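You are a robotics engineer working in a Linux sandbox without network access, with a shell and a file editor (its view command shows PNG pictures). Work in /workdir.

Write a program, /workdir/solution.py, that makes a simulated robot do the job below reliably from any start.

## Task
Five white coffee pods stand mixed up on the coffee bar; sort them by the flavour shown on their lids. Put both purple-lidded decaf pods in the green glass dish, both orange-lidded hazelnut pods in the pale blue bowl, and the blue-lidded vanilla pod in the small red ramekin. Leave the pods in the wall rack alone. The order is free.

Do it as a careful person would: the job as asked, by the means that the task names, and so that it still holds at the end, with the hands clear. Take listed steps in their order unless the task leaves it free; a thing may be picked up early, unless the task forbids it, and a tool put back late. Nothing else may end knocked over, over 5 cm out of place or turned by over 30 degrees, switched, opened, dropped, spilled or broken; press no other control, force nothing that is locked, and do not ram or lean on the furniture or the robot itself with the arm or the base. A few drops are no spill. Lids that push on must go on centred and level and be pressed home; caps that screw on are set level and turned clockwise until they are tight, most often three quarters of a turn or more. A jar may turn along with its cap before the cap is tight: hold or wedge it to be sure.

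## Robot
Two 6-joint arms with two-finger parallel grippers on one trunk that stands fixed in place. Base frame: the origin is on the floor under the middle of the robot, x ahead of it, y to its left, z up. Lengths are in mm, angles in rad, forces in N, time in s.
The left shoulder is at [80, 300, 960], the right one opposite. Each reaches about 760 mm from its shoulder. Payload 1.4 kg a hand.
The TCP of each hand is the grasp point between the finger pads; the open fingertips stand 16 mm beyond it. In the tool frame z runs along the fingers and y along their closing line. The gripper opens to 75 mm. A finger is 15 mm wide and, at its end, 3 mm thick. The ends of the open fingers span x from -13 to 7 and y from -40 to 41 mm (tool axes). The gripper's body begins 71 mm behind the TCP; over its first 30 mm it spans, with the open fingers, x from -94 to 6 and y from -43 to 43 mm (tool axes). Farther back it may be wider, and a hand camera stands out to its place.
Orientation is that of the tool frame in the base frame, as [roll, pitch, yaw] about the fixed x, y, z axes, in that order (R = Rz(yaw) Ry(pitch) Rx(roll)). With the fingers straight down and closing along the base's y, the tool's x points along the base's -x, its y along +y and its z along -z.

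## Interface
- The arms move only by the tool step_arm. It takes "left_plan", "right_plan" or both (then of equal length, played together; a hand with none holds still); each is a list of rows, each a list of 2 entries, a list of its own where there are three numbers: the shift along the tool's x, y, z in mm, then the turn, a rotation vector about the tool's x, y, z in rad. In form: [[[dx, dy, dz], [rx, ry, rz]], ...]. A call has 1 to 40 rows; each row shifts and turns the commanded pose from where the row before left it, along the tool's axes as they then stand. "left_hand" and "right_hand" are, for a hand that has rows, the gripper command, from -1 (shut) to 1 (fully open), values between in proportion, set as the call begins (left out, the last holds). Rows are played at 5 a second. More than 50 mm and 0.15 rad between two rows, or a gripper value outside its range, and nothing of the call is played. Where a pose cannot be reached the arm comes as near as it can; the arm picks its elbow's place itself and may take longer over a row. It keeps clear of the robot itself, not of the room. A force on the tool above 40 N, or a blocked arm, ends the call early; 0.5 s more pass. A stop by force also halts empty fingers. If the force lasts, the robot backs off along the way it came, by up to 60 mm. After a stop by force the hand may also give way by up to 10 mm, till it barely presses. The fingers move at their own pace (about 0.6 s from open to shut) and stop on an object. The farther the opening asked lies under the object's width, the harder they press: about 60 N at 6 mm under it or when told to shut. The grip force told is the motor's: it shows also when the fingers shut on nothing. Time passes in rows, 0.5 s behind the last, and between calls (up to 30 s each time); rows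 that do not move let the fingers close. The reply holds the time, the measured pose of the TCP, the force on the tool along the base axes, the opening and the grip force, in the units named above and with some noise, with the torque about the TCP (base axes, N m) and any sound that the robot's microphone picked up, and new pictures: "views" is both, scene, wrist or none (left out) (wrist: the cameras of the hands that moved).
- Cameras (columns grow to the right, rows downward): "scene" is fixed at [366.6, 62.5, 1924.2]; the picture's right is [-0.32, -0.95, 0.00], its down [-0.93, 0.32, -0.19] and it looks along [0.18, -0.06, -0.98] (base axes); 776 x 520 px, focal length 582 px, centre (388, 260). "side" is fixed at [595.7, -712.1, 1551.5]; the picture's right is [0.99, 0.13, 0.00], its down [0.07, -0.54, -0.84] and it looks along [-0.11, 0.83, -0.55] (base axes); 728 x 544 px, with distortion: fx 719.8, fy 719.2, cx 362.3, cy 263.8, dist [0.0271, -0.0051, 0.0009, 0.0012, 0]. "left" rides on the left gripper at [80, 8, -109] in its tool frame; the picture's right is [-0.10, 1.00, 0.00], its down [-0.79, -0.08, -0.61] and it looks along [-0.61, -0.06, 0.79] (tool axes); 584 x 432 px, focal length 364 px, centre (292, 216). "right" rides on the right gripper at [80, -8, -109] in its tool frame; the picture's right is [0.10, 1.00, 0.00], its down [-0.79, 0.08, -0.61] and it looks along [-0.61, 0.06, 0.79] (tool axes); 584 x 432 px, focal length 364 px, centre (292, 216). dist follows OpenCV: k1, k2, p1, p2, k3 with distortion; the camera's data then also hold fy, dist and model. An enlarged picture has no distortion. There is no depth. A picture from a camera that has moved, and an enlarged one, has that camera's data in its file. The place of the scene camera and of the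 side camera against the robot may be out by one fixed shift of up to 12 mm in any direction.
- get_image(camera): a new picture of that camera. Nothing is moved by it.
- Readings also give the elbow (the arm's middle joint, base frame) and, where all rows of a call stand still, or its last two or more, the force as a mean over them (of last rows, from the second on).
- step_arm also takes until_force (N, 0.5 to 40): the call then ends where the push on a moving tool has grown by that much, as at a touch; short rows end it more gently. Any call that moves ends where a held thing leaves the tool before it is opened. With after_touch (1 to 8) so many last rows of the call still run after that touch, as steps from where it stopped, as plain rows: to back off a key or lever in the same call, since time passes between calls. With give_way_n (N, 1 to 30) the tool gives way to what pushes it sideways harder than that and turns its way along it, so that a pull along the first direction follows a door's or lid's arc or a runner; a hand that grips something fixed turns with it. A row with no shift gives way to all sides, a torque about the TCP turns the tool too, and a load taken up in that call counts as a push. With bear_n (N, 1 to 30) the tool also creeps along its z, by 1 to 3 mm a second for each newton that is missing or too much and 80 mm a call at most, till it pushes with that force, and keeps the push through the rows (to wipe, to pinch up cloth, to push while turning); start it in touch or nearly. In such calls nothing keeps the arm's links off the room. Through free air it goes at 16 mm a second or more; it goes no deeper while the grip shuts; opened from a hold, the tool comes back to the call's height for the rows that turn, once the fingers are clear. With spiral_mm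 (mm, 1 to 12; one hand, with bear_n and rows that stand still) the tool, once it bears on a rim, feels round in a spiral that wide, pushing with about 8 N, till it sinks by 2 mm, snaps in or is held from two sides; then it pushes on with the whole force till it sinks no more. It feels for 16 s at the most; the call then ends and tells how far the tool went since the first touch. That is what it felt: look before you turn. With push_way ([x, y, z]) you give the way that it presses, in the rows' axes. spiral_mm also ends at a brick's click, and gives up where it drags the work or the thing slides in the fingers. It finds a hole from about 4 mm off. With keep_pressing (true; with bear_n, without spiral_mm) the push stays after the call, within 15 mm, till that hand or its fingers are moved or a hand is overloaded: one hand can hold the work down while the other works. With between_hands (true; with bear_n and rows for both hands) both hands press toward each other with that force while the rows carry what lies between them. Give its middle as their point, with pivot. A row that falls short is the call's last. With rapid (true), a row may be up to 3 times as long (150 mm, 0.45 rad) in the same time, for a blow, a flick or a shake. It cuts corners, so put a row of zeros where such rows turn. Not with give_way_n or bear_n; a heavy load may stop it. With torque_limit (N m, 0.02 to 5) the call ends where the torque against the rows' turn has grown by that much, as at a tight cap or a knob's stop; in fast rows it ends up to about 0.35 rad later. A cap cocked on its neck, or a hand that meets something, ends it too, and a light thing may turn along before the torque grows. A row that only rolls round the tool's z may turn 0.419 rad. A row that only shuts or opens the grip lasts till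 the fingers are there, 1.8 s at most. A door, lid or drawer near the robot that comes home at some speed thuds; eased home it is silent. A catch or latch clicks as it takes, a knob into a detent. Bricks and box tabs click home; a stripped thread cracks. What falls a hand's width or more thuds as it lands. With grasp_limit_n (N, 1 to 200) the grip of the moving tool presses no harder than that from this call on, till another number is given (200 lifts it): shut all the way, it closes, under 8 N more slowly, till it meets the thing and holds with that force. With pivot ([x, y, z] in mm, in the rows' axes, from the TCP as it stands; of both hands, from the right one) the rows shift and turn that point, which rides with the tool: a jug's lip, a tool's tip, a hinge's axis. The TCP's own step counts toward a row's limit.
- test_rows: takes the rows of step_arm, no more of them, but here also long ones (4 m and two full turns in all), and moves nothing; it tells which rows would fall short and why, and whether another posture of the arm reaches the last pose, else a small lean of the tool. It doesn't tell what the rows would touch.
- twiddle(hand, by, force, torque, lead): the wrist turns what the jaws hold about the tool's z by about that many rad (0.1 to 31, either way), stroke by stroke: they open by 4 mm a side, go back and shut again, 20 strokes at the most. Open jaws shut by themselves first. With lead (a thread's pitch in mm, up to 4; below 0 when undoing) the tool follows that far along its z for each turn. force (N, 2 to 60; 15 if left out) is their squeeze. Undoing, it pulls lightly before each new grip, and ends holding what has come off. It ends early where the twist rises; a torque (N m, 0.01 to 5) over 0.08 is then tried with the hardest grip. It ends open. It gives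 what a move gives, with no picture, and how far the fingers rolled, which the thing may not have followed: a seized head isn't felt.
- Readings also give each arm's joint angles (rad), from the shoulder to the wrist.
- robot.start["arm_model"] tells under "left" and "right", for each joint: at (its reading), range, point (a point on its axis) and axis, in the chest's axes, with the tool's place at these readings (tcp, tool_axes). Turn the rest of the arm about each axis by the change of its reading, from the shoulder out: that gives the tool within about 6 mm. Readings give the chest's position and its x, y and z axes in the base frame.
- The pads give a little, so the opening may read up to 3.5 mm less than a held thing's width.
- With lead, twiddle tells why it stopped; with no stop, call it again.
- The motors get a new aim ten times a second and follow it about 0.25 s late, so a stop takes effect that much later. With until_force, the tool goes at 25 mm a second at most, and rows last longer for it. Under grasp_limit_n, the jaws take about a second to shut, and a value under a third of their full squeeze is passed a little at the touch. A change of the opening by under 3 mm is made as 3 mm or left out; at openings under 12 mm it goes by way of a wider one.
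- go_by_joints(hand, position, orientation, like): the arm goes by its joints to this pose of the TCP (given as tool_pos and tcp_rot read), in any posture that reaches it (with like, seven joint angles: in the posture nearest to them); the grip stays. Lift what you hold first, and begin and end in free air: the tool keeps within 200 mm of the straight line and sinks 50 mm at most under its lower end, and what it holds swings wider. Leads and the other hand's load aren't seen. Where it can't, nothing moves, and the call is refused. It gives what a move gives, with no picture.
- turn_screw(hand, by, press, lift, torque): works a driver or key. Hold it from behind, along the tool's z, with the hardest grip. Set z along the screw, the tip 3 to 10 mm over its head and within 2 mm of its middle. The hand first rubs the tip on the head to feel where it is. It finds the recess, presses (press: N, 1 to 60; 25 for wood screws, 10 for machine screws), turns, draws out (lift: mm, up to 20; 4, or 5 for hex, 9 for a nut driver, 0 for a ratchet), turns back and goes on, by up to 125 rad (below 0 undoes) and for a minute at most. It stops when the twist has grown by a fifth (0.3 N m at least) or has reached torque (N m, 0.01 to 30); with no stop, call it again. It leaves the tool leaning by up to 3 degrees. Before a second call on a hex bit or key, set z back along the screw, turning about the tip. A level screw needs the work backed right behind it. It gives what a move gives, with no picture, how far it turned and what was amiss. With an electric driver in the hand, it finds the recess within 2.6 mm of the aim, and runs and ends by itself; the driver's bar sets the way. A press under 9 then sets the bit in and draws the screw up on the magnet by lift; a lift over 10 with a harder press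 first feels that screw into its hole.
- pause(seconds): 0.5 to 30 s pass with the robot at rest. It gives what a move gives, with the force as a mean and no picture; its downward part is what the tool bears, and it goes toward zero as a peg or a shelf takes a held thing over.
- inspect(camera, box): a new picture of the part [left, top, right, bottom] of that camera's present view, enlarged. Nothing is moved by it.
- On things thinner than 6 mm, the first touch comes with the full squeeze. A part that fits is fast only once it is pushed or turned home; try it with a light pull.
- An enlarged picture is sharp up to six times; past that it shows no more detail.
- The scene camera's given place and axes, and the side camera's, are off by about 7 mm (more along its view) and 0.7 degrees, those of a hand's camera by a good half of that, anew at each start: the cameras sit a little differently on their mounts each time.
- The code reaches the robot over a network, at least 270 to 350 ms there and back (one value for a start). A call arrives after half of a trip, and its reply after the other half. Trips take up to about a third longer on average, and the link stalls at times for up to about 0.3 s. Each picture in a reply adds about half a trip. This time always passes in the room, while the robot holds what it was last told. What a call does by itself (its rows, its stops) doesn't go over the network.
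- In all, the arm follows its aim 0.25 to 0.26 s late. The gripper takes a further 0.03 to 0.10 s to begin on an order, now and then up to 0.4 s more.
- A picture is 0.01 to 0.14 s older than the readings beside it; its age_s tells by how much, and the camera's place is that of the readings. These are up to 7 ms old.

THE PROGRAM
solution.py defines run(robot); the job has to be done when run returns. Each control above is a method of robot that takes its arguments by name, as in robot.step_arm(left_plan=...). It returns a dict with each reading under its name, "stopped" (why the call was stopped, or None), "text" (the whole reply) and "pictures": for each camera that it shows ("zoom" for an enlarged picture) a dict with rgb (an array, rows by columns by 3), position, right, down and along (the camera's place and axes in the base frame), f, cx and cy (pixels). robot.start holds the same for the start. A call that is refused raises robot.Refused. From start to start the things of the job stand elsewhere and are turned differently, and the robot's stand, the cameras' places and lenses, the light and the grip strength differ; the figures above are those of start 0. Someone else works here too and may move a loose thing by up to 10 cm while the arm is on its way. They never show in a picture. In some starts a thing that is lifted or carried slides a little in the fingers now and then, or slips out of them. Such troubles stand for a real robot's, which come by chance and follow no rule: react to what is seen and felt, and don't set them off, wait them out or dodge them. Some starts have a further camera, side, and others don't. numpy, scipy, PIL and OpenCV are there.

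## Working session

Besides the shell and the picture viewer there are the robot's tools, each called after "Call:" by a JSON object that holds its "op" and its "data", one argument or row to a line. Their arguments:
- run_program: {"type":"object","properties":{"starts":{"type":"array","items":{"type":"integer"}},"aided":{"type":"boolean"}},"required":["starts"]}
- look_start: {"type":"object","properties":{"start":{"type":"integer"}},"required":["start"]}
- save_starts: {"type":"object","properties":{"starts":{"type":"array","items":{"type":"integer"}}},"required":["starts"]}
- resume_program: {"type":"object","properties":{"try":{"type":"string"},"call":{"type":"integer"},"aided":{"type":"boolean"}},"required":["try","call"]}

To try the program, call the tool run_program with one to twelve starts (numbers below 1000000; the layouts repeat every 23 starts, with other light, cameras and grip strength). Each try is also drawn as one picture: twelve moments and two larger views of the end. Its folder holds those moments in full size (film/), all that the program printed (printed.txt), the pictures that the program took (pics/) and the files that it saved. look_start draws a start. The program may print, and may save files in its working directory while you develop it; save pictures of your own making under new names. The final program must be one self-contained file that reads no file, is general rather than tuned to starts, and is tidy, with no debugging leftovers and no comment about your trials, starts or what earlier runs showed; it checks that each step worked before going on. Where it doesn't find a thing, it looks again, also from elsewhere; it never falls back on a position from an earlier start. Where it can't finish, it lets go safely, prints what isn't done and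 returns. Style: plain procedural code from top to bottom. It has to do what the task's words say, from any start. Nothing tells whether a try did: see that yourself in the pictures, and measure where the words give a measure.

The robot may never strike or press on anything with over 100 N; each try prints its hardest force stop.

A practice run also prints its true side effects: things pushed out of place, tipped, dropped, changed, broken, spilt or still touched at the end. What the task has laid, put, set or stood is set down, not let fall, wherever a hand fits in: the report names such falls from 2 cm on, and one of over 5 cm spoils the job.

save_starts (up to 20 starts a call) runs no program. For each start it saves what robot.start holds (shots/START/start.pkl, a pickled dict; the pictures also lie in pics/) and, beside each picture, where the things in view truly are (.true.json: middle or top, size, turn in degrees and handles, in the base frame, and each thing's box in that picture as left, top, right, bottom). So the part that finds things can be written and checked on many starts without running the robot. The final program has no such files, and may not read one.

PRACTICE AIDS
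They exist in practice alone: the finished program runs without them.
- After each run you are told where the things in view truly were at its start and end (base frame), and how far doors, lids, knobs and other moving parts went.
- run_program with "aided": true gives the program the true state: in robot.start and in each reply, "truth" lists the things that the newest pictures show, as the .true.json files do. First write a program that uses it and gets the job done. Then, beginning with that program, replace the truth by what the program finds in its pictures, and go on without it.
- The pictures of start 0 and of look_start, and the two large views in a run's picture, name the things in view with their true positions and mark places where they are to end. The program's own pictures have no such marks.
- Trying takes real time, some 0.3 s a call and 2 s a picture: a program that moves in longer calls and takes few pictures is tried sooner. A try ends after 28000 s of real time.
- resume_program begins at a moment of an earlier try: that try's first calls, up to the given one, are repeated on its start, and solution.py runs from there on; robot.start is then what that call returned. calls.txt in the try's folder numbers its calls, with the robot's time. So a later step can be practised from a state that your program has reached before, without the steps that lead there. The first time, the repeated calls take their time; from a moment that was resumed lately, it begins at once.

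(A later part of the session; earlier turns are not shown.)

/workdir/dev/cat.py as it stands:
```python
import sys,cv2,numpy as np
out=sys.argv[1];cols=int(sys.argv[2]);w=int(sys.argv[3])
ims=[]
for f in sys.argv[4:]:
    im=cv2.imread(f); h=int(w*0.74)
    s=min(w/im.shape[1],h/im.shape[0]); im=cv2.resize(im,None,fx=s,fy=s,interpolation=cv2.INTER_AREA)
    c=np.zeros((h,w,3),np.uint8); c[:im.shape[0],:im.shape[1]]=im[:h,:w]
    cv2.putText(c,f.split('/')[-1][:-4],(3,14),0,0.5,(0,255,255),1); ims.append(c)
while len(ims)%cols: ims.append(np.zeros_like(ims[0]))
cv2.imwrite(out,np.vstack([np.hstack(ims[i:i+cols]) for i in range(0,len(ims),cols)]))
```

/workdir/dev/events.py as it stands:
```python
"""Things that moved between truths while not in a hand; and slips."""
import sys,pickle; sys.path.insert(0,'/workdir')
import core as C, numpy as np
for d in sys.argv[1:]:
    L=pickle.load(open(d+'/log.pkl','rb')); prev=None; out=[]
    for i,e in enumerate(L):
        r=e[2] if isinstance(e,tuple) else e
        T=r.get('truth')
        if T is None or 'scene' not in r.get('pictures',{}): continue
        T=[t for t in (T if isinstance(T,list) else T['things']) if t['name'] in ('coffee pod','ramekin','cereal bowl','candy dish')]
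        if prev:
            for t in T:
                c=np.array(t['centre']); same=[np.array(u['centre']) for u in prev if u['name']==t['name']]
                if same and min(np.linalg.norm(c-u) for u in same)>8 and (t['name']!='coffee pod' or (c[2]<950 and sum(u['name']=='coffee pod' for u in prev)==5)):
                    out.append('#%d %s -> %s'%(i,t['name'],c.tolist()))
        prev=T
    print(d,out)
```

Call:
{"op": "run_program", "data": {
  "starts": [15,19,20,21,6,8,45,1234],
  "aided": true
}}

```text
start 15: the program ran to its end; ended at 231 s after 88 calls; force stops 0; side effects: none; picture: runs/013_start15/film.png
truly, at the start (base frame, mm): coffee pod middle [610.0, -48.0, 947.0], turned 161.0 degrees; candy dish middle [610.0, -165.0, 958.0], turned -90.0 degrees; coffee pod middle [475.0, -100.0, 947.0], turned 148.0 degrees; coffee pod middle [485.0, 159.0, 947.0], turned -75.0 degrees; cereal bowl middle [647.0, 229.0, 950.0], turned 24.0 degrees; coffee pod middle [485.0, 283.0, 947.0], turned 75.0 degrees; coffee pod middle [484.0, -15.0, 947.0], turned 104.0 degrees; ramekin middle [668.0, 46.0, 948.0], turned 6.0 degrees; creamer cup middle [603.0, -319.0, 945.0], turned -90.0 degrees; creamer cup middle [609.0, -359.0, 945.0], turned -50.0 degrees; creamer cup middle [614.0, -397.0, 945.0], turned -10.0 degrees; sachet basket middle [640.0, -350.0, 1040.0], turned -82.0 degrees; sweetener pack middle [642.0, -350.0, 998.0], turned -82.0 degrees; sweetener pack middle [659.0, -350.0, 1002.0], turned -82.0 degrees; sweetener pack middle [675.0, -350.0, 1006.0], turned -82.0 degrees; mug cupboard right door middle [470.0, 385.0, 492.0], turned to 0.0 degrees (shut 0.0, open 105.0)
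truly, at the end (base frame, mm): coffee pod middle [590.0, -168.0, 955.0], turned 172.0 degrees; candy dish middle [610.0, -165.0, 958.0], turned -90.0 degrees; coffee pod middle [633.0, -160.0, 954.0], turned 136.0 degrees; coffee pod middle [625.0, 240.0, 960.0], turned -75.0 degrees; cereal bowl middle [647.0, 229.0, 950.0], turned 24.0 degrees; coffee pod middle [669.0, 217.0, 960.0], turned 70.0 degrees; coffee pod middle [671.0, 40.0, 952.0], turned 117.0 degrees; ramekin middle [668.0, 46.0, 948.0], turned 6.0 degrees; brew key middle [504.0, -503.0, 1159.0], slid to -0.0 (shut 0.0, open 2.0); tall mug middle [564.0, -520.0, 1024.0], turned -94.0 degrees; cup size dial middle [511.0, -633.0, 955.0], turned to 0.0 degrees (shut 0.0, open 120.0); brewer lid middle [568.0, -540.0, 1228.0], turned to -0.0 degrees (shut 0.0, open 88.0); creamer cup middle [609.0, -359.0, 945.0], turned -50.0 degrees; creamer cup middle [614.0, -397.0, 945.0], turned -10.0 degrees; creamer cup middle [603.0, -319.0, 945.0], turned -90.0 degrees; sweetener pack middle [642.0, -350.0, 998.0], turned -82.0 degrees
truly, parts that move: mug cupboard right door turns from 0 (shut) to 105 (open) degrees: 0 at the start, 0 to 0 on the way, 0 at the end; brew key slides from 0 (shut) to 2 (open) mm: -0 at the start, -0 to -0 on the way, -0 at the end; cup size dial turns from 0 (shut) to 120 (open) degrees: 0 at the start, 0 to 0 on the way, 0 at the end; brewer lid turns from 0 (shut) to 88 (open) degrees: -0 at the start, -0 to -0 on the way, -0 at the end
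All five pods are sorted.

start 19: the program ran to its end; ended at 224 s after 87 calls; force stops 0; side effects: none; picture: runs/013_start19/film.png
truly, at the start (base frame, mm): coffee pod middle [570.0, -30.0, 947.0], turned -90.0 degrees; candy dish middle [610.0, -165.0, 958.0], turned -90.0 degrees; coffee pod middle [476.0, -72.0, 947.0], turned 7.0 degrees; coffee pod middle [488.0, 292.0, 947.0], turned 94.0 degrees; cereal bowl middle [669.0, 334.0, 950.0], turned 102.0 degrees; coffee pod middle [518.0, 406.0, 947.0], turned 55.0 degrees; coffee pod middle [522.0, 59.0, 947.0], turned 64.0 degrees; ramekin middle [668.0, -8.0, 948.0], turned 2.0 degrees; creamer cup middle [603.0, -319.0, 945.0], turned -90.0 degrees; creamer cup middle [609.0, -359.0, 945.0], turned -50.0 degrees; creamer cup middle [614.0, -397.0, 945.0], turned -10.0 degrees; sachet basket middle [640.0, -350.0, 1040.0], turned -82.0 degrees; sweetener pack middle [642.0, -350.0, 998.0], turned -82.0 degrees; tall mug middle [564.0, -520.0, 1024.0], turned -94.0 degrees; sweetener pack middle [659.0, -350.0, 1002.0], turned -82.0 degrees; sweetener pack middle [675.0, -350.0, 1006.0], turned -82.0 degrees
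truly, at the end (base frame, mm): coffee pod middle [590.0, -173.0, 955.0], turned -105.0 degrees; candy dish middle [610.0, -165.0, 958.0], turned -90.0 degrees; coffee pod middle [632.0, -160.0, 954.0], turned 8.0 degrees; coffee pod middle [695.0, 334.0, 960.0], turned 99.0 degrees; cereal bowl middle [669.0, 334.0, 950.0], turned 102.0 degrees; coffee pod middle [651.0, 342.0, 961.0], turned 48.0 degrees; coffee pod middle [680.0, -16.0, 952.0], turned 66.0 degrees; ramekin middle [668.0, -8.0, 948.0], turned 2.0 degrees; brew key middle [504.0, -503.0, 1159.0], slid to -0.0 (shut 0.0, open 2.0); tall mug middle [564.0, -520.0, 1024.0], turned -94.0 degrees; cup size dial middle [511.0, -633.0, 955.0], turned to 0.0 degrees (shut 0.0, open 120.0); brewer lid middle [568.0, -540.0, 1228.0], turned to -0.0 degrees (shut 0.0, open 88.0); creamer cup middle [609.0, -359.0, 945.0], turned -50.0 degrees; creamer cup middle [614.0, -397.0, 945.0], turned -10.0 degrees; creamer cup middle [603.0, -319.0, 945.0], turned -90.0 degrees; sweetener pack middle [642.0, -350.0, 998.0], turned -82.0 degrees
truly, parts that move: brewer lid turns from 0 (shut) to 88 (open) degrees: -0 at the start, -0 to -0 on the way, -0 at the end; brew key slides from 0 (shut) to 2 (open) mm: -0 at the start, -0 to -0 on the way, -0 at the end; cup size dial turns from 0 (shut) to 120 (open) degrees: 0 at the start, 0 to 0 on the way, 0 at the end
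All five pods are sorted.

start 20: the program ran to its end; ended at 315 s after 108 calls; force stops 0; side effects: none; picture: runs/013_start20/film.png
truly, at the start (base frame, mm): coffee pod middle [490.0, -16.0, 947.0], turned -176.0 degrees; candy dish middle [531.0, -150.0, 958.0], turned -89.0 degrees; coffee pod middle [572.0, -25.0, 947.0], turned -22.0 degrees; coffee pod middle [473.0, 185.0, 947.0], turned -45.0 degrees; cereal bowl middle [687.0, 227.0, 950.0], turned 111.0 degrees; coffee pod middle [552.0, 415.0, 947.0], turned -180.0 degrees; coffee pod middle [500.0, 80.0, 947.0], turned -126.0 degrees; ramekin middle [672.0, -7.0, 948.0], turned -2.0 degrees; creamer cup middle [609.0, -359.0, 945.0], turned -50.0 degrees; creamer cup middle [614.0, -397.0, 945.0], turned -10.0 degrees; sachet basket middle [640.0, -350.0, 1040.0], turned -82.0 degrees; sweetener pack middle [642.0, -350.0, 998.0], turned -82.0 degrees; tall mug middle [564.0, -520.0, 1024.0], turned -94.0 degrees; sweetener pack middle [659.0, -350.0, 1002.0], turned -82.0 degrees; sweetener pack middle [675.0, -350.0, 1006.0], turned -82.0 degrees; brew key middle [504.0, -503.0, 1159.0], slid to -0.0 (shut 0.0, open 2.0)
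truly, at the end (base frame, mm): coffee pod middle [544.0, -144.0, 954.0], turned 163.0 degrees; candy dish middle [531.0, -150.0, 958.0], turned -89.0 degrees; coffee pod middle [572.0, -25.0, 947.0], turned -22.0 degrees; coffee pod middle [713.0, 220.0, 960.0], turned -29.0 degrees; cereal bowl middle [687.0, 227.0, 950.0], turned 111.0 degrees; coffee pod middle [665.0, 235.0, 960.0], turned 151.0 degrees; coffee pod middle [684.0, -13.0, 952.0], turned -131.0 degrees; ramekin middle [672.0, -7.0, 948.0], turned -2.0 degrees; brew key middle [504.0, -503.0, 1159.0], slid to -0.0 (shut 0.0, open 2.0); tall mug middle [564.0, -520.0, 1024.0], turned -94.0 degrees; cup size dial middle [511.0, -633.0, 955.0], turned to 0.0 degrees (shut 0.0, open 120.0); brewer lid middle [568.0, -540.0, 1228.0], turned to -0.0 degrees (shut 0.0, open 88.0); creamer cup middle [609.0, -359.0, 945.0], turned -50.0 degrees; creamer cup middle [614.0, -397.0, 945.0], turned -10.0 degrees; sweetener pack middle [642.0, -350.0, 998.0], turned -82.0 degrees; sachet basket middle [640.0, -350.0, 1040.0], turned -82.0 degrees
truly, parts that move: brew key slides from 0 (shut) to 2 (open) mm: -0 at the start, -0 to -0 on the way, -0 at the end; cup size dial turns from 0 (shut) to 120 (open) degrees: 0 at the start, 0 to 0 on the way, 0 at the end; brewer lid turns from 0 (shut) to 88 (open) degrees: -0 at the start, -0 to -0 on the way, -0 at the end
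pick failed at call 75
pick failed at call 80
pick failed at call 85
pick failed at call 90
pick failed at call 95
pick failed at call 100
pick failed at call 105
Not done: a pod with a purple lid is not in the dish.

start 21: the program ran to its end; ended at 235 s after 92 calls; force stops 0; side effects: none; picture: runs/013_start21/film.png
truly, at the start (base frame, mm): coffee pod middle [591.0, -100.0, 947.0], turned 79.0 degrees; candy dish middle [629.0, -238.0, 958.0], turned -175.0 degrees; coffee pod middle [468.0, -152.0, 947.0], turned 31.0 degrees; coffee pod middle [466.0, 54.0, 947.0], turned 12.0 degrees; cereal bowl middle [660.0, 110.0, 950.0], turned -90.0 degrees; coffee pod middle [549.0, 232.0, 947.0], turned -8.0 degrees; coffee pod middle [498.0, -58.0, 947.0], turned -144.0 degrees; ramekin middle [680.0, -80.0, 948.0], turned -90.0 degrees; creamer cup middle [603.0, -419.0, 945.0], turned -90.0 degrees; creamer cup middle [609.0, -459.0, 945.0], turned -50.0 degrees; creamer cup middle [614.0, -497.0, 945.0], turned -10.0 degrees; sachet basket middle [640.0, -450.0, 1040.0], turned -82.0 degrees; sweetener pack middle [642.0, -450.0, 998.0], turned -82.0 degrees; sweetener pack middle [659.0, -450.0, 1002.0], turned -82.0 degrees; sweetener pack middle [675.0, -450.0, 1006.0], turned -82.0 degrees; mug cupboard right door middle [470.0, 285.0, 492.0], turned to 0.0 degrees (shut 0.0, open 105.0)
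truly, at the end (base frame, mm): coffee pod middle [610.0, -246.0, 955.0], turned 62.0 degrees; candy dish middle [629.0, -238.0, 958.0], turned -175.0 degrees; coffee pod middle [652.0, -234.0, 954.0], turned 31.0 degrees; coffee pod middle [680.0, 98.0, 960.0], turned 29.0 degrees; cereal bowl middle [659.0, 110.0, 950.0], turned -90.0 degrees; coffee pod middle [640.0, 117.0, 961.0], turned -16.0 degrees; coffee pod middle [681.0, -76.0, 952.0], turned -150.0 degrees; ramekin middle [680.0, -80.0, 948.0], turned -90.0 degrees; brew key middle [504.0, -603.0, 1159.0], slid to -0.0 (shut 0.0, open 2.0); creamer cup middle [603.0, -419.0, 945.0], turned -90.0 degrees; tall mug middle [564.0, -620.0, 1024.0], turned -94.0 degrees; creamer cup middle [609.0, -459.0, 945.0], turned -50.0 degrees; creamer cup middle [614.0, -497.0, 945.0], turned -10.0 degrees; sweetener pack middle [642.0, -450.0, 998.0], turned -82.0 degrees; sachet basket middle [640.0, -450.0, 1040.0], turned -82.0 degrees; brewer lid middle [568.0, -640.0, 1228.0], turned to -0.0 degrees (shut 0.0, open 88.0)
truly, parts that move: mug cupboard right door turns from 0 (shut) to 105 (open) degrees: 0 at the start, 0 to 0 on the way, 0 at the end; left coffee cupboard door turns from 0 (shut) to 105 (open) degrees: 0 at the start, 0 to 0 on the way, 0 at the end; brew key slides from 0 (shut) to 2 (open) mm: -0 at the start, -0 to -0 on the way, -0 at the end; brewer lid turns from 0 (shut) to 88 (open) degrees: -0 at the start, -0 to -0 on the way, -0 at the end
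All five pods are sorted.

start 6: the program ran to its end; ended at 233 s after 90 calls; force stops 0; side effects: none; picture: runs/013_start6/film.png
truly, at the start (base frame, mm): coffee pod middle [620.0, -30.0, 947.0], turned -90.0 degrees; candy dish middle [660.0, -165.0, 958.0], turned -90.0 degrees; coffee pod middle [516.0, -88.0, 947.0], turned -30.0 degrees; coffee pod middle [561.0, 161.0, 947.0], turned -176.0 degrees; cereal bowl middle [714.0, 231.0, 950.0], turned 22.0 degrees; coffee pod middle [535.0, 287.0, 947.0], turned 136.0 degrees; coffee pod middle [567.0, 38.0, 947.0], turned 169.0 degrees; ramekin middle [716.0, 38.0, 948.0], turned 94.0 degrees; creamer cup middle [653.0, -319.0, 945.0], turned -90.0 degrees; creamer cup middle [659.0, -359.0, 945.0], turned -50.0 degrees; sachet basket middle [690.0, -350.0, 1040.0], turned -82.0 degrees; sweetener pack middle [692.0, -350.0, 998.0], turned -82.0 degrees; sweetener pack middle [709.0, -350.0, 1002.0], turned -82.0 degrees; sweetener pack middle [725.0, -350.0, 1006.0], turned -82.0 degrees; mug cupboard right door middle [519.0, 385.0, 492.0], turned to 0.0 degrees (shut 0.0, open 105.0); left coffee cupboard door middle [519.0, -140.0, 492.0], turned to 0.0 degrees (shut 0.0, open 105.0)
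truly, at the end (base frame, mm): coffee pod middle [641.0, -174.0, 955.0], turned -106.0 degrees; candy dish middle [660.0, -165.0, 958.0], turned -90.0 degrees; coffee pod middle [683.0, -161.0, 954.0], turned -27.0 degrees; coffee pod middle [693.0, 237.0, 961.0], turned 168.0 degrees; cereal bowl middle [714.0, 231.0, 950.0], turned 23.0 degrees; coffee pod middle [736.0, 226.0, 960.0], turned 136.0 degrees; coffee pod middle [719.0, 37.0, 952.0], turned 172.0 degrees; ramekin middle [716.0, 38.0, 948.0], turned 93.0 degrees; brew key middle [554.0, -503.0, 1159.0], slid to -0.0 (shut 0.0, open 2.0); tall mug middle [614.0, -520.0, 1024.0], turned -94.0 degrees; cup size dial middle [561.0, -633.0, 955.0], turned to 0.0 degrees (shut 0.0, open 120.0); brewer lid middle [618.0, -540.0, 1228.0], turned to -0.0 degrees (shut 0.0, open 88.0); creamer cup middle [659.0, -359.0, 945.0], turned -50.0 degrees; creamer cup middle [653.0, -319.0, 945.0], turned -90.0 degrees
truly, parts that move: mug cupboard right door turns from 0 (shut) to 105 (open) degrees: 0 at the start, 0 to 0 on the way, 0 at the end; left coffee cupboard door turns from 0 (shut) to 105 (open) degrees: 0 at the start, 0 to 0 on the way, 0 at the end; brewer lid turns from 0 (shut) to 88 (open) degrees: -0 at the start, -0 to -0 on the way, -0 at the end; brew key slides from 0 (shut) to 2 (open) mm: -0 at the start, -0 to -0 on the way, -0 at the end; cup size dial turns from 0 (shut) to 120 (open) degrees: 0 at the start, 0 to 0 on the way, 0 at the end
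All five pods are sorted.

start 8: the program ran to its end; ended at 229 s after 88 calls; force stops 0; side effects: none; picture: runs/013_start8/film.png
truly, at the start (base frame, mm): coffee pod middle [559.0, -19.0, 947.0], turned -104.0 degrees; candy dish middle [610.0, -165.0, 958.0], turned -90.0 degrees; coffee pod middle [481.0, -78.0, 947.0], turned 77.0 degrees; coffee pod middle [507.0, 213.0, 947.0], turned 74.0 degrees; cereal bowl middle [675.0, 236.0, 950.0], turned 96.0 degrees; coffee pod middle [546.0, 392.0, 947.0], turned -82.0 degrees; coffee pod middle [511.0, 67.0, 947.0], turned 176.0 degrees; ramekin middle [666.0, 5.0, 948.0], turned -126.0 degrees; creamer cup middle [603.0, -319.0, 945.0], turned -90.0 degrees; creamer cup middle [609.0, -359.0, 945.0], turned -50.0 degrees; creamer cup middle [614.0, -397.0, 945.0], turned -10.0 degrees; sachet basket middle [640.0, -350.0, 1040.0], turned -82.0 degrees; sweetener pack middle [642.0, -350.0, 998.0], turned -82.0 degrees; tall mug middle [564.0, -520.0, 1024.0], turned -94.0 degrees; sweetener pack middle [659.0, -350.0, 1002.0], turned -82.0 degrees; sweetener pack middle [675.0, -350.0, 1006.0], turned -82.0 degrees
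truly, at the end (base frame, mm): coffee pod middle [589.0, -166.0, 955.0], turned -119.0 degrees; candy dish middle [610.0, -165.0, 958.0], turned -90.0 degrees; coffee pod middle [632.0, -159.0, 954.0], turned 64.0 degrees; coffee pod middle [701.0, 232.0, 960.0], turned 79.0 degrees; cereal bowl middle [675.0, 236.0, 950.0], turned 97.0 degrees; coffee pod middle [651.0, 247.0, 960.0], turned -100.0 degrees; coffee pod middle [669.0, 4.0, 952.0], turned 178.0 degrees; ramekin middle [666.0, 5.0, 948.0], turned -126.0 degrees; brew key middle [504.0, -503.0, 1159.0], slid to -0.0 (shut 0.0, open 2.0); tall mug middle [564.0, -520.0, 1024.0], turned -94.0 degrees; cup size dial middle [511.0, -633.0, 955.0], turned to 0.0 degrees (shut 0.0, open 120.0); brewer lid middle [568.0, -540.0, 1228.0], turned to -0.0 degrees (shut 0.0, open 88.0); creamer cup middle [609.0, -359.0, 945.0], turned -50.0 degrees; creamer cup middle [614.0, -397.0, 945.0], turned -10.0 degrees; creamer cup middle [603.0, -319.0, 945.0], turned -90.0 degrees; sweetener pack middle [642.0, -350.0, 998.0], turned -82.0 degrees
truly, parts that move: brew key slides from 0 (shut) to 2 (open) mm: -0 at the start, -0 to -0 on the way, -0 at the end; brewer lid turns from 0 (shut) to 88 (open) degrees: -0 at the start, -0 to -0 on the way, -0 at the end; cup size dial turns from 0 (shut) to 120 (open) degrees: 0 at the start, 0 to 0 on the way, 0 at the end
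All five pods are sorted.

start 45: the program ran to its end; ended at 232 s after 86 calls; force stops 0; side effects: none; picture: runs/013_start45/film.png
truly, at the start (base frame, mm): coffee pod middle [635.0, -35.0, 947.0], turned 119.0 degrees; candy dish middle [660.0, -165.0, 958.0], turned -90.0 degrees; coffee pod middle [545.0, -25.0, 947.0], turned 67.0 degrees; coffee pod middle [522.0, 116.0, 947.0], turned 110.0 degrees; cereal bowl middle [697.0, 264.0, 950.0], turned 15.0 degrees; coffee pod middle [552.0, 202.0, 947.0], turned -78.0 degrees; coffee pod middle [629.0, 68.0, 947.0], turned 62.0 degrees; ramekin middle [730.0, 20.0, 948.0], turned -90.0 degrees; creamer cup middle [653.0, -319.0, 945.0], turned -90.0 degrees; creamer cup middle [659.0, -359.0, 945.0], turned -50.0 degrees; creamer cup middle [664.0, -397.0, 945.0], turned -10.0 degrees; sachet basket middle [690.0, -350.0, 1040.0], turned -82.0 degrees; sweetener pack middle [692.0, -350.0, 998.0], turned -82.0 degrees; sweetener pack middle [709.0, -350.0, 1002.0], turned -82.0 degrees; tall mug middle [614.0, -520.0, 1024.0], turned -94.0 degrees; sweetener pack middle [725.0, -350.0, 1006.0], turned -82.0 degrees
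truly, at the end (base frame, mm): coffee pod middle [644.0, -180.0, 955.0], turned 158.0 degrees; candy dish middle [660.0, -165.0, 958.0], turned -90.0 degrees; coffee pod middle [683.0, -159.0, 954.0], turned 50.0 degrees; coffee pod middle [721.0, 263.0, 960.0], turned 129.0 degrees; cereal bowl middle [697.0, 264.0, 950.0], turned 15.0 degrees; coffee pod middle [672.0, 265.0, 960.0], turned -85.0 degrees; coffee pod middle [720.0, 20.0, 952.0], turned 33.0 degrees; ramekin middle [730.0, 20.0, 948.0], turned -90.0 degrees; brew key middle [554.0, -503.0, 1159.0], slid to -0.0 (shut 0.0, open 2.0); tall mug middle [614.0, -520.0, 1024.0], turned -94.0 degrees; cup size dial middle [561.0, -633.0, 955.0], turned to 0.0 degrees (shut 0.0, open 120.0); brewer lid middle [618.0, -540.0, 1228.0], turned to -0.0 degrees (shut 0.0, open 88.0); creamer cup middle [659.0, -359.0, 945.0], turned -50.0 degrees; creamer cup middle [664.0, -397.0, 945.0], turned -10.0 degrees; creamer cup middle [653.0, -319.0, 945.0], turned -90.0 degrees
truly, parts that move: brew key slides from 0 (shut) to 2 (open) mm: -0 at the start, -0 to -0 on the way, -0 at the end; cup size dial turns from 0 (shut) to 120 (open) degrees: 0 at the start, 0 to 0 on the way, 0 at the end; brewer lid turns from 0 (shut) to 88 (open) degrees: -0 at the start, -0 to -0 on the way, -0 at the end
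All five pods are sorted.

start 1234: the program ran to its end; ended at 227 s after 86 calls; force stops 0; side effects: none; picture: runs/013_start1234/film.png
truly, at the start (base frame, mm): coffee pod middle [610.0, -48.0, 947.0], turned 161.0 degrees; candy dish middle [610.0, -165.0, 958.0], turned -90.0 degrees; coffee pod middle [475.0, -100.0, 947.0], turned 148.0 degrees; coffee pod middle [485.0, 159.0, 947.0], turned -75.0 degrees; cereal bowl middle [647.0, 229.0, 950.0], turned 24.0 degrees; coffee pod middle [485.0, 283.0, 947.0], turned 75.0 degrees; coffee pod middle [484.0, -15.0, 947.0], turned 104.0 degrees; ramekin middle [668.0, 46.0, 948.0], turned 6.0 degrees; creamer cup middle [603.0, -319.0, 945.0], turned -90.0 degrees; creamer cup middle [609.0, -359.0, 945.0], turned -50.0 degrees; sachet basket middle [640.0, -350.0, 1040.0], turned -82.0 degrees; sweetener pack middle [642.0, -350.0, 998.0], turned -82.0 degrees; tall mug middle [564.0, -520.0, 1024.0], turned -94.0 degrees; sweetener pack middle [659.0, -350.0, 1002.0], turned -82.0 degrees; sweetener pack middle [675.0, -350.0, 1006.0], turned -82.0 degrees; brew key middle [504.0, -503.0, 1159.0], slid to -0.0 (shut 0.0, open 2.0)
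truly, at the end (base frame, mm): coffee pod middle [593.0, -178.0, 955.0], turned -176.0 degrees; candy dish middle [610.0, -165.0, 958.0], turned -90.0 degrees; coffee pod middle [632.0, -159.0, 954.0], turned 148.0 degrees; coffee pod middle [623.0, 243.0, 960.0], turned -67.0 degrees; cereal bowl middle [647.0, 229.0, 950.0], turned 24.0 degrees; coffee pod middle [666.0, 217.0, 960.0], turned 68.0 degrees; coffee pod middle [664.0, 40.0, 952.0], turned 116.0 degrees; ramekin middle [667.0, 44.0, 948.0], turned 7.0 degrees; brew key middle [504.0, -503.0, 1159.0], slid to -0.0 (shut 0.0, open 2.0); tall mug middle [564.0, -520.0, 1024.0], turned -94.0 degrees; cup size dial middle [511.0, -633.0, 955.0], turned to 0.0 degrees (shut 0.0, open 120.0); brewer lid middle [568.0, -540.0, 1228.0], turned to -0.0 degrees (shut 0.0, open 88.0); creamer cup middle [609.0, -359.0, 945.0], turned -50.0 degrees; creamer cup middle [603.0, -319.0, 945.0], turned -90.0 degrees; sweetener pack middle [642.0, -350.0, 998.0], turned -82.0 degrees; sachet basket middle [640.0, -350.0, 1040.0], turned -82.0 degrees
truly, parts that move: brew key slides from 0 (shut) to 2 (open) mm: -0 at the start, -0 to -0 on the way, -0 at the end; brewer lid turns from 0 (shut) to 88 (open) degrees: -0 at the start, -0 to -0 on the way, -0 at the end; cup size dial turns from 0 (shut) to 120 (open) degrees: 0 at the start, 0 to 0 on the way, 0 at the end
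All five pods are sorted.
```

```bash
cd /workdir; python3 dev/rep.py -s runs/013_start* | cut -c1-400; python3 dev/events.py runs/013_start* | grep -v '\[\]'; sed -n '/#71 /,/#77 /p' runs/013_start20/log.txt | cut -c1-230; cd runs/013_start20; python3 ../../dev/cat.py ../../dev/out.png 2 640 $(ls d07[1-5]_*.jpg | head -4)
```

```text
runs/013_start1234 ob ob
runs/013_start15 ob ob
runs/013_start19 ob ob
runs/013_start20 ob ob LOOK#75 pick!#75 LOOK#80 pick!#80 LOOK#85 pick!#85 LOOK#90 pick!#90 LOOK#95 pick!#95 LOOK#100 pick!#100 LOOK#105 pick!#105
runs/013_start21 ob ob
runs/013_start45 ob ob c36.8/g15
runs/013_start6 ob ob
runs/013_start8 ob ob
  #71 t188 l n22 [ 250.1  419.  1080.4] [30.4 34.7] lag [ 0.1 -1.  -4.6] w 60.0 gf 0.1 F [0.8, -2.1, -0.9]   
  #72 get_image
SURVEY 8
      rame0 [671.   -4.3 968.9] lean 0  err[-1.   2.7 -1.1]
      bowl1 [686.7 229.6 975. ] lean 0  err[-0.3  2.6 -0. ]
      dish2 [ 529.3 -146.7  991.3] lean 0  err[-1.7  3.3  0.3]
      purp3 [571.1 -22.2 968.7] lean 0  err[-0.9  2.8 -0.3]
      purp4 [ 543.6 -141.6  973.5] lean 2 dish err[-0.5  1.6 -2.5]
      blue7 [683.7 -10.8 973.2] lean 1 ramekin err[ 0.1  2.  -0.8]
      oran6 [711.7 223.4 986.9] lean 2 bowl err[-1.8  2.8  4.9]
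      oran5 [663.3 239.7 987. ] lean 3 bowl err[-1.8  3.6  5. ]
PLAN 0.2s ('right', 'purp3', array([568.5, -25.5, 969. ]), array([52.5, 42. ]))
  #73 t195 r n21 [ 535.7  -73.2 1035.1] [51.8 42.7] lag [ 1.7 -2.5  3. ] w 75.1 gf 0.1 F [-5.2, -2.2, -3.0]   
look True tool moved [ 0.6 -1.7 -0.6] | S:rame0 m0.79 s0.87 d2, S:bowl1 m1.00 s1.00 d4, S:dish2 m0.76 s0.24 d2, S:purp3 m1.00 s1.00 d7, rame0 m0.59 s0.69 d3, bowl1 m0.75 s0.52 d2, purp3 m0.63 s1.00 d3
   target purp3 [571.1 -22.  968.7] err[-0.9  3.  -0.3]
  #74 t197 r n5 [550.  -47.2 998.4] [52.6 42. ] lag [-3.  -1.7  1.3] w 75.1 gf 0.1 F [-5.9, -3.0, -1.7]   
look True tool moved [-0.2  0.1 -0.8] | rame0 m0.45 s0.62 d2, bowl1 m0.76 s0.54 d2, purp3 m0.53 s1.00 d1
   target purp3 [571.1 -22.  968.7] err[-0.9  3.  -0.3]
  #75 t200 r n8 [565.1 -30.  973.4] [52.7 41.9] lag [-1.7 -2.6  1.5] w 75.1 gf 0.0 F [-6.1, -2.8, -2.4]   
look False tool moved [0. 0. 0.] | rame0 m0.14 s0.66 d5, bowl1 m0.50 s0.37 d1, purp3 m0.27 s1.00 d1
   target purp3 [571.1 -22.  968.7] err[-0.9  3.  -0.3]
== pick False
  #76 t206 r n23 [ 252.6 -421.2 1081.8] [-30.1  34.3] lag [ 2.7 -1.2 -3.4] w 75.1 gf 0.0 F [1.6, 1.3, -1.4]   
  #77 get_image
```

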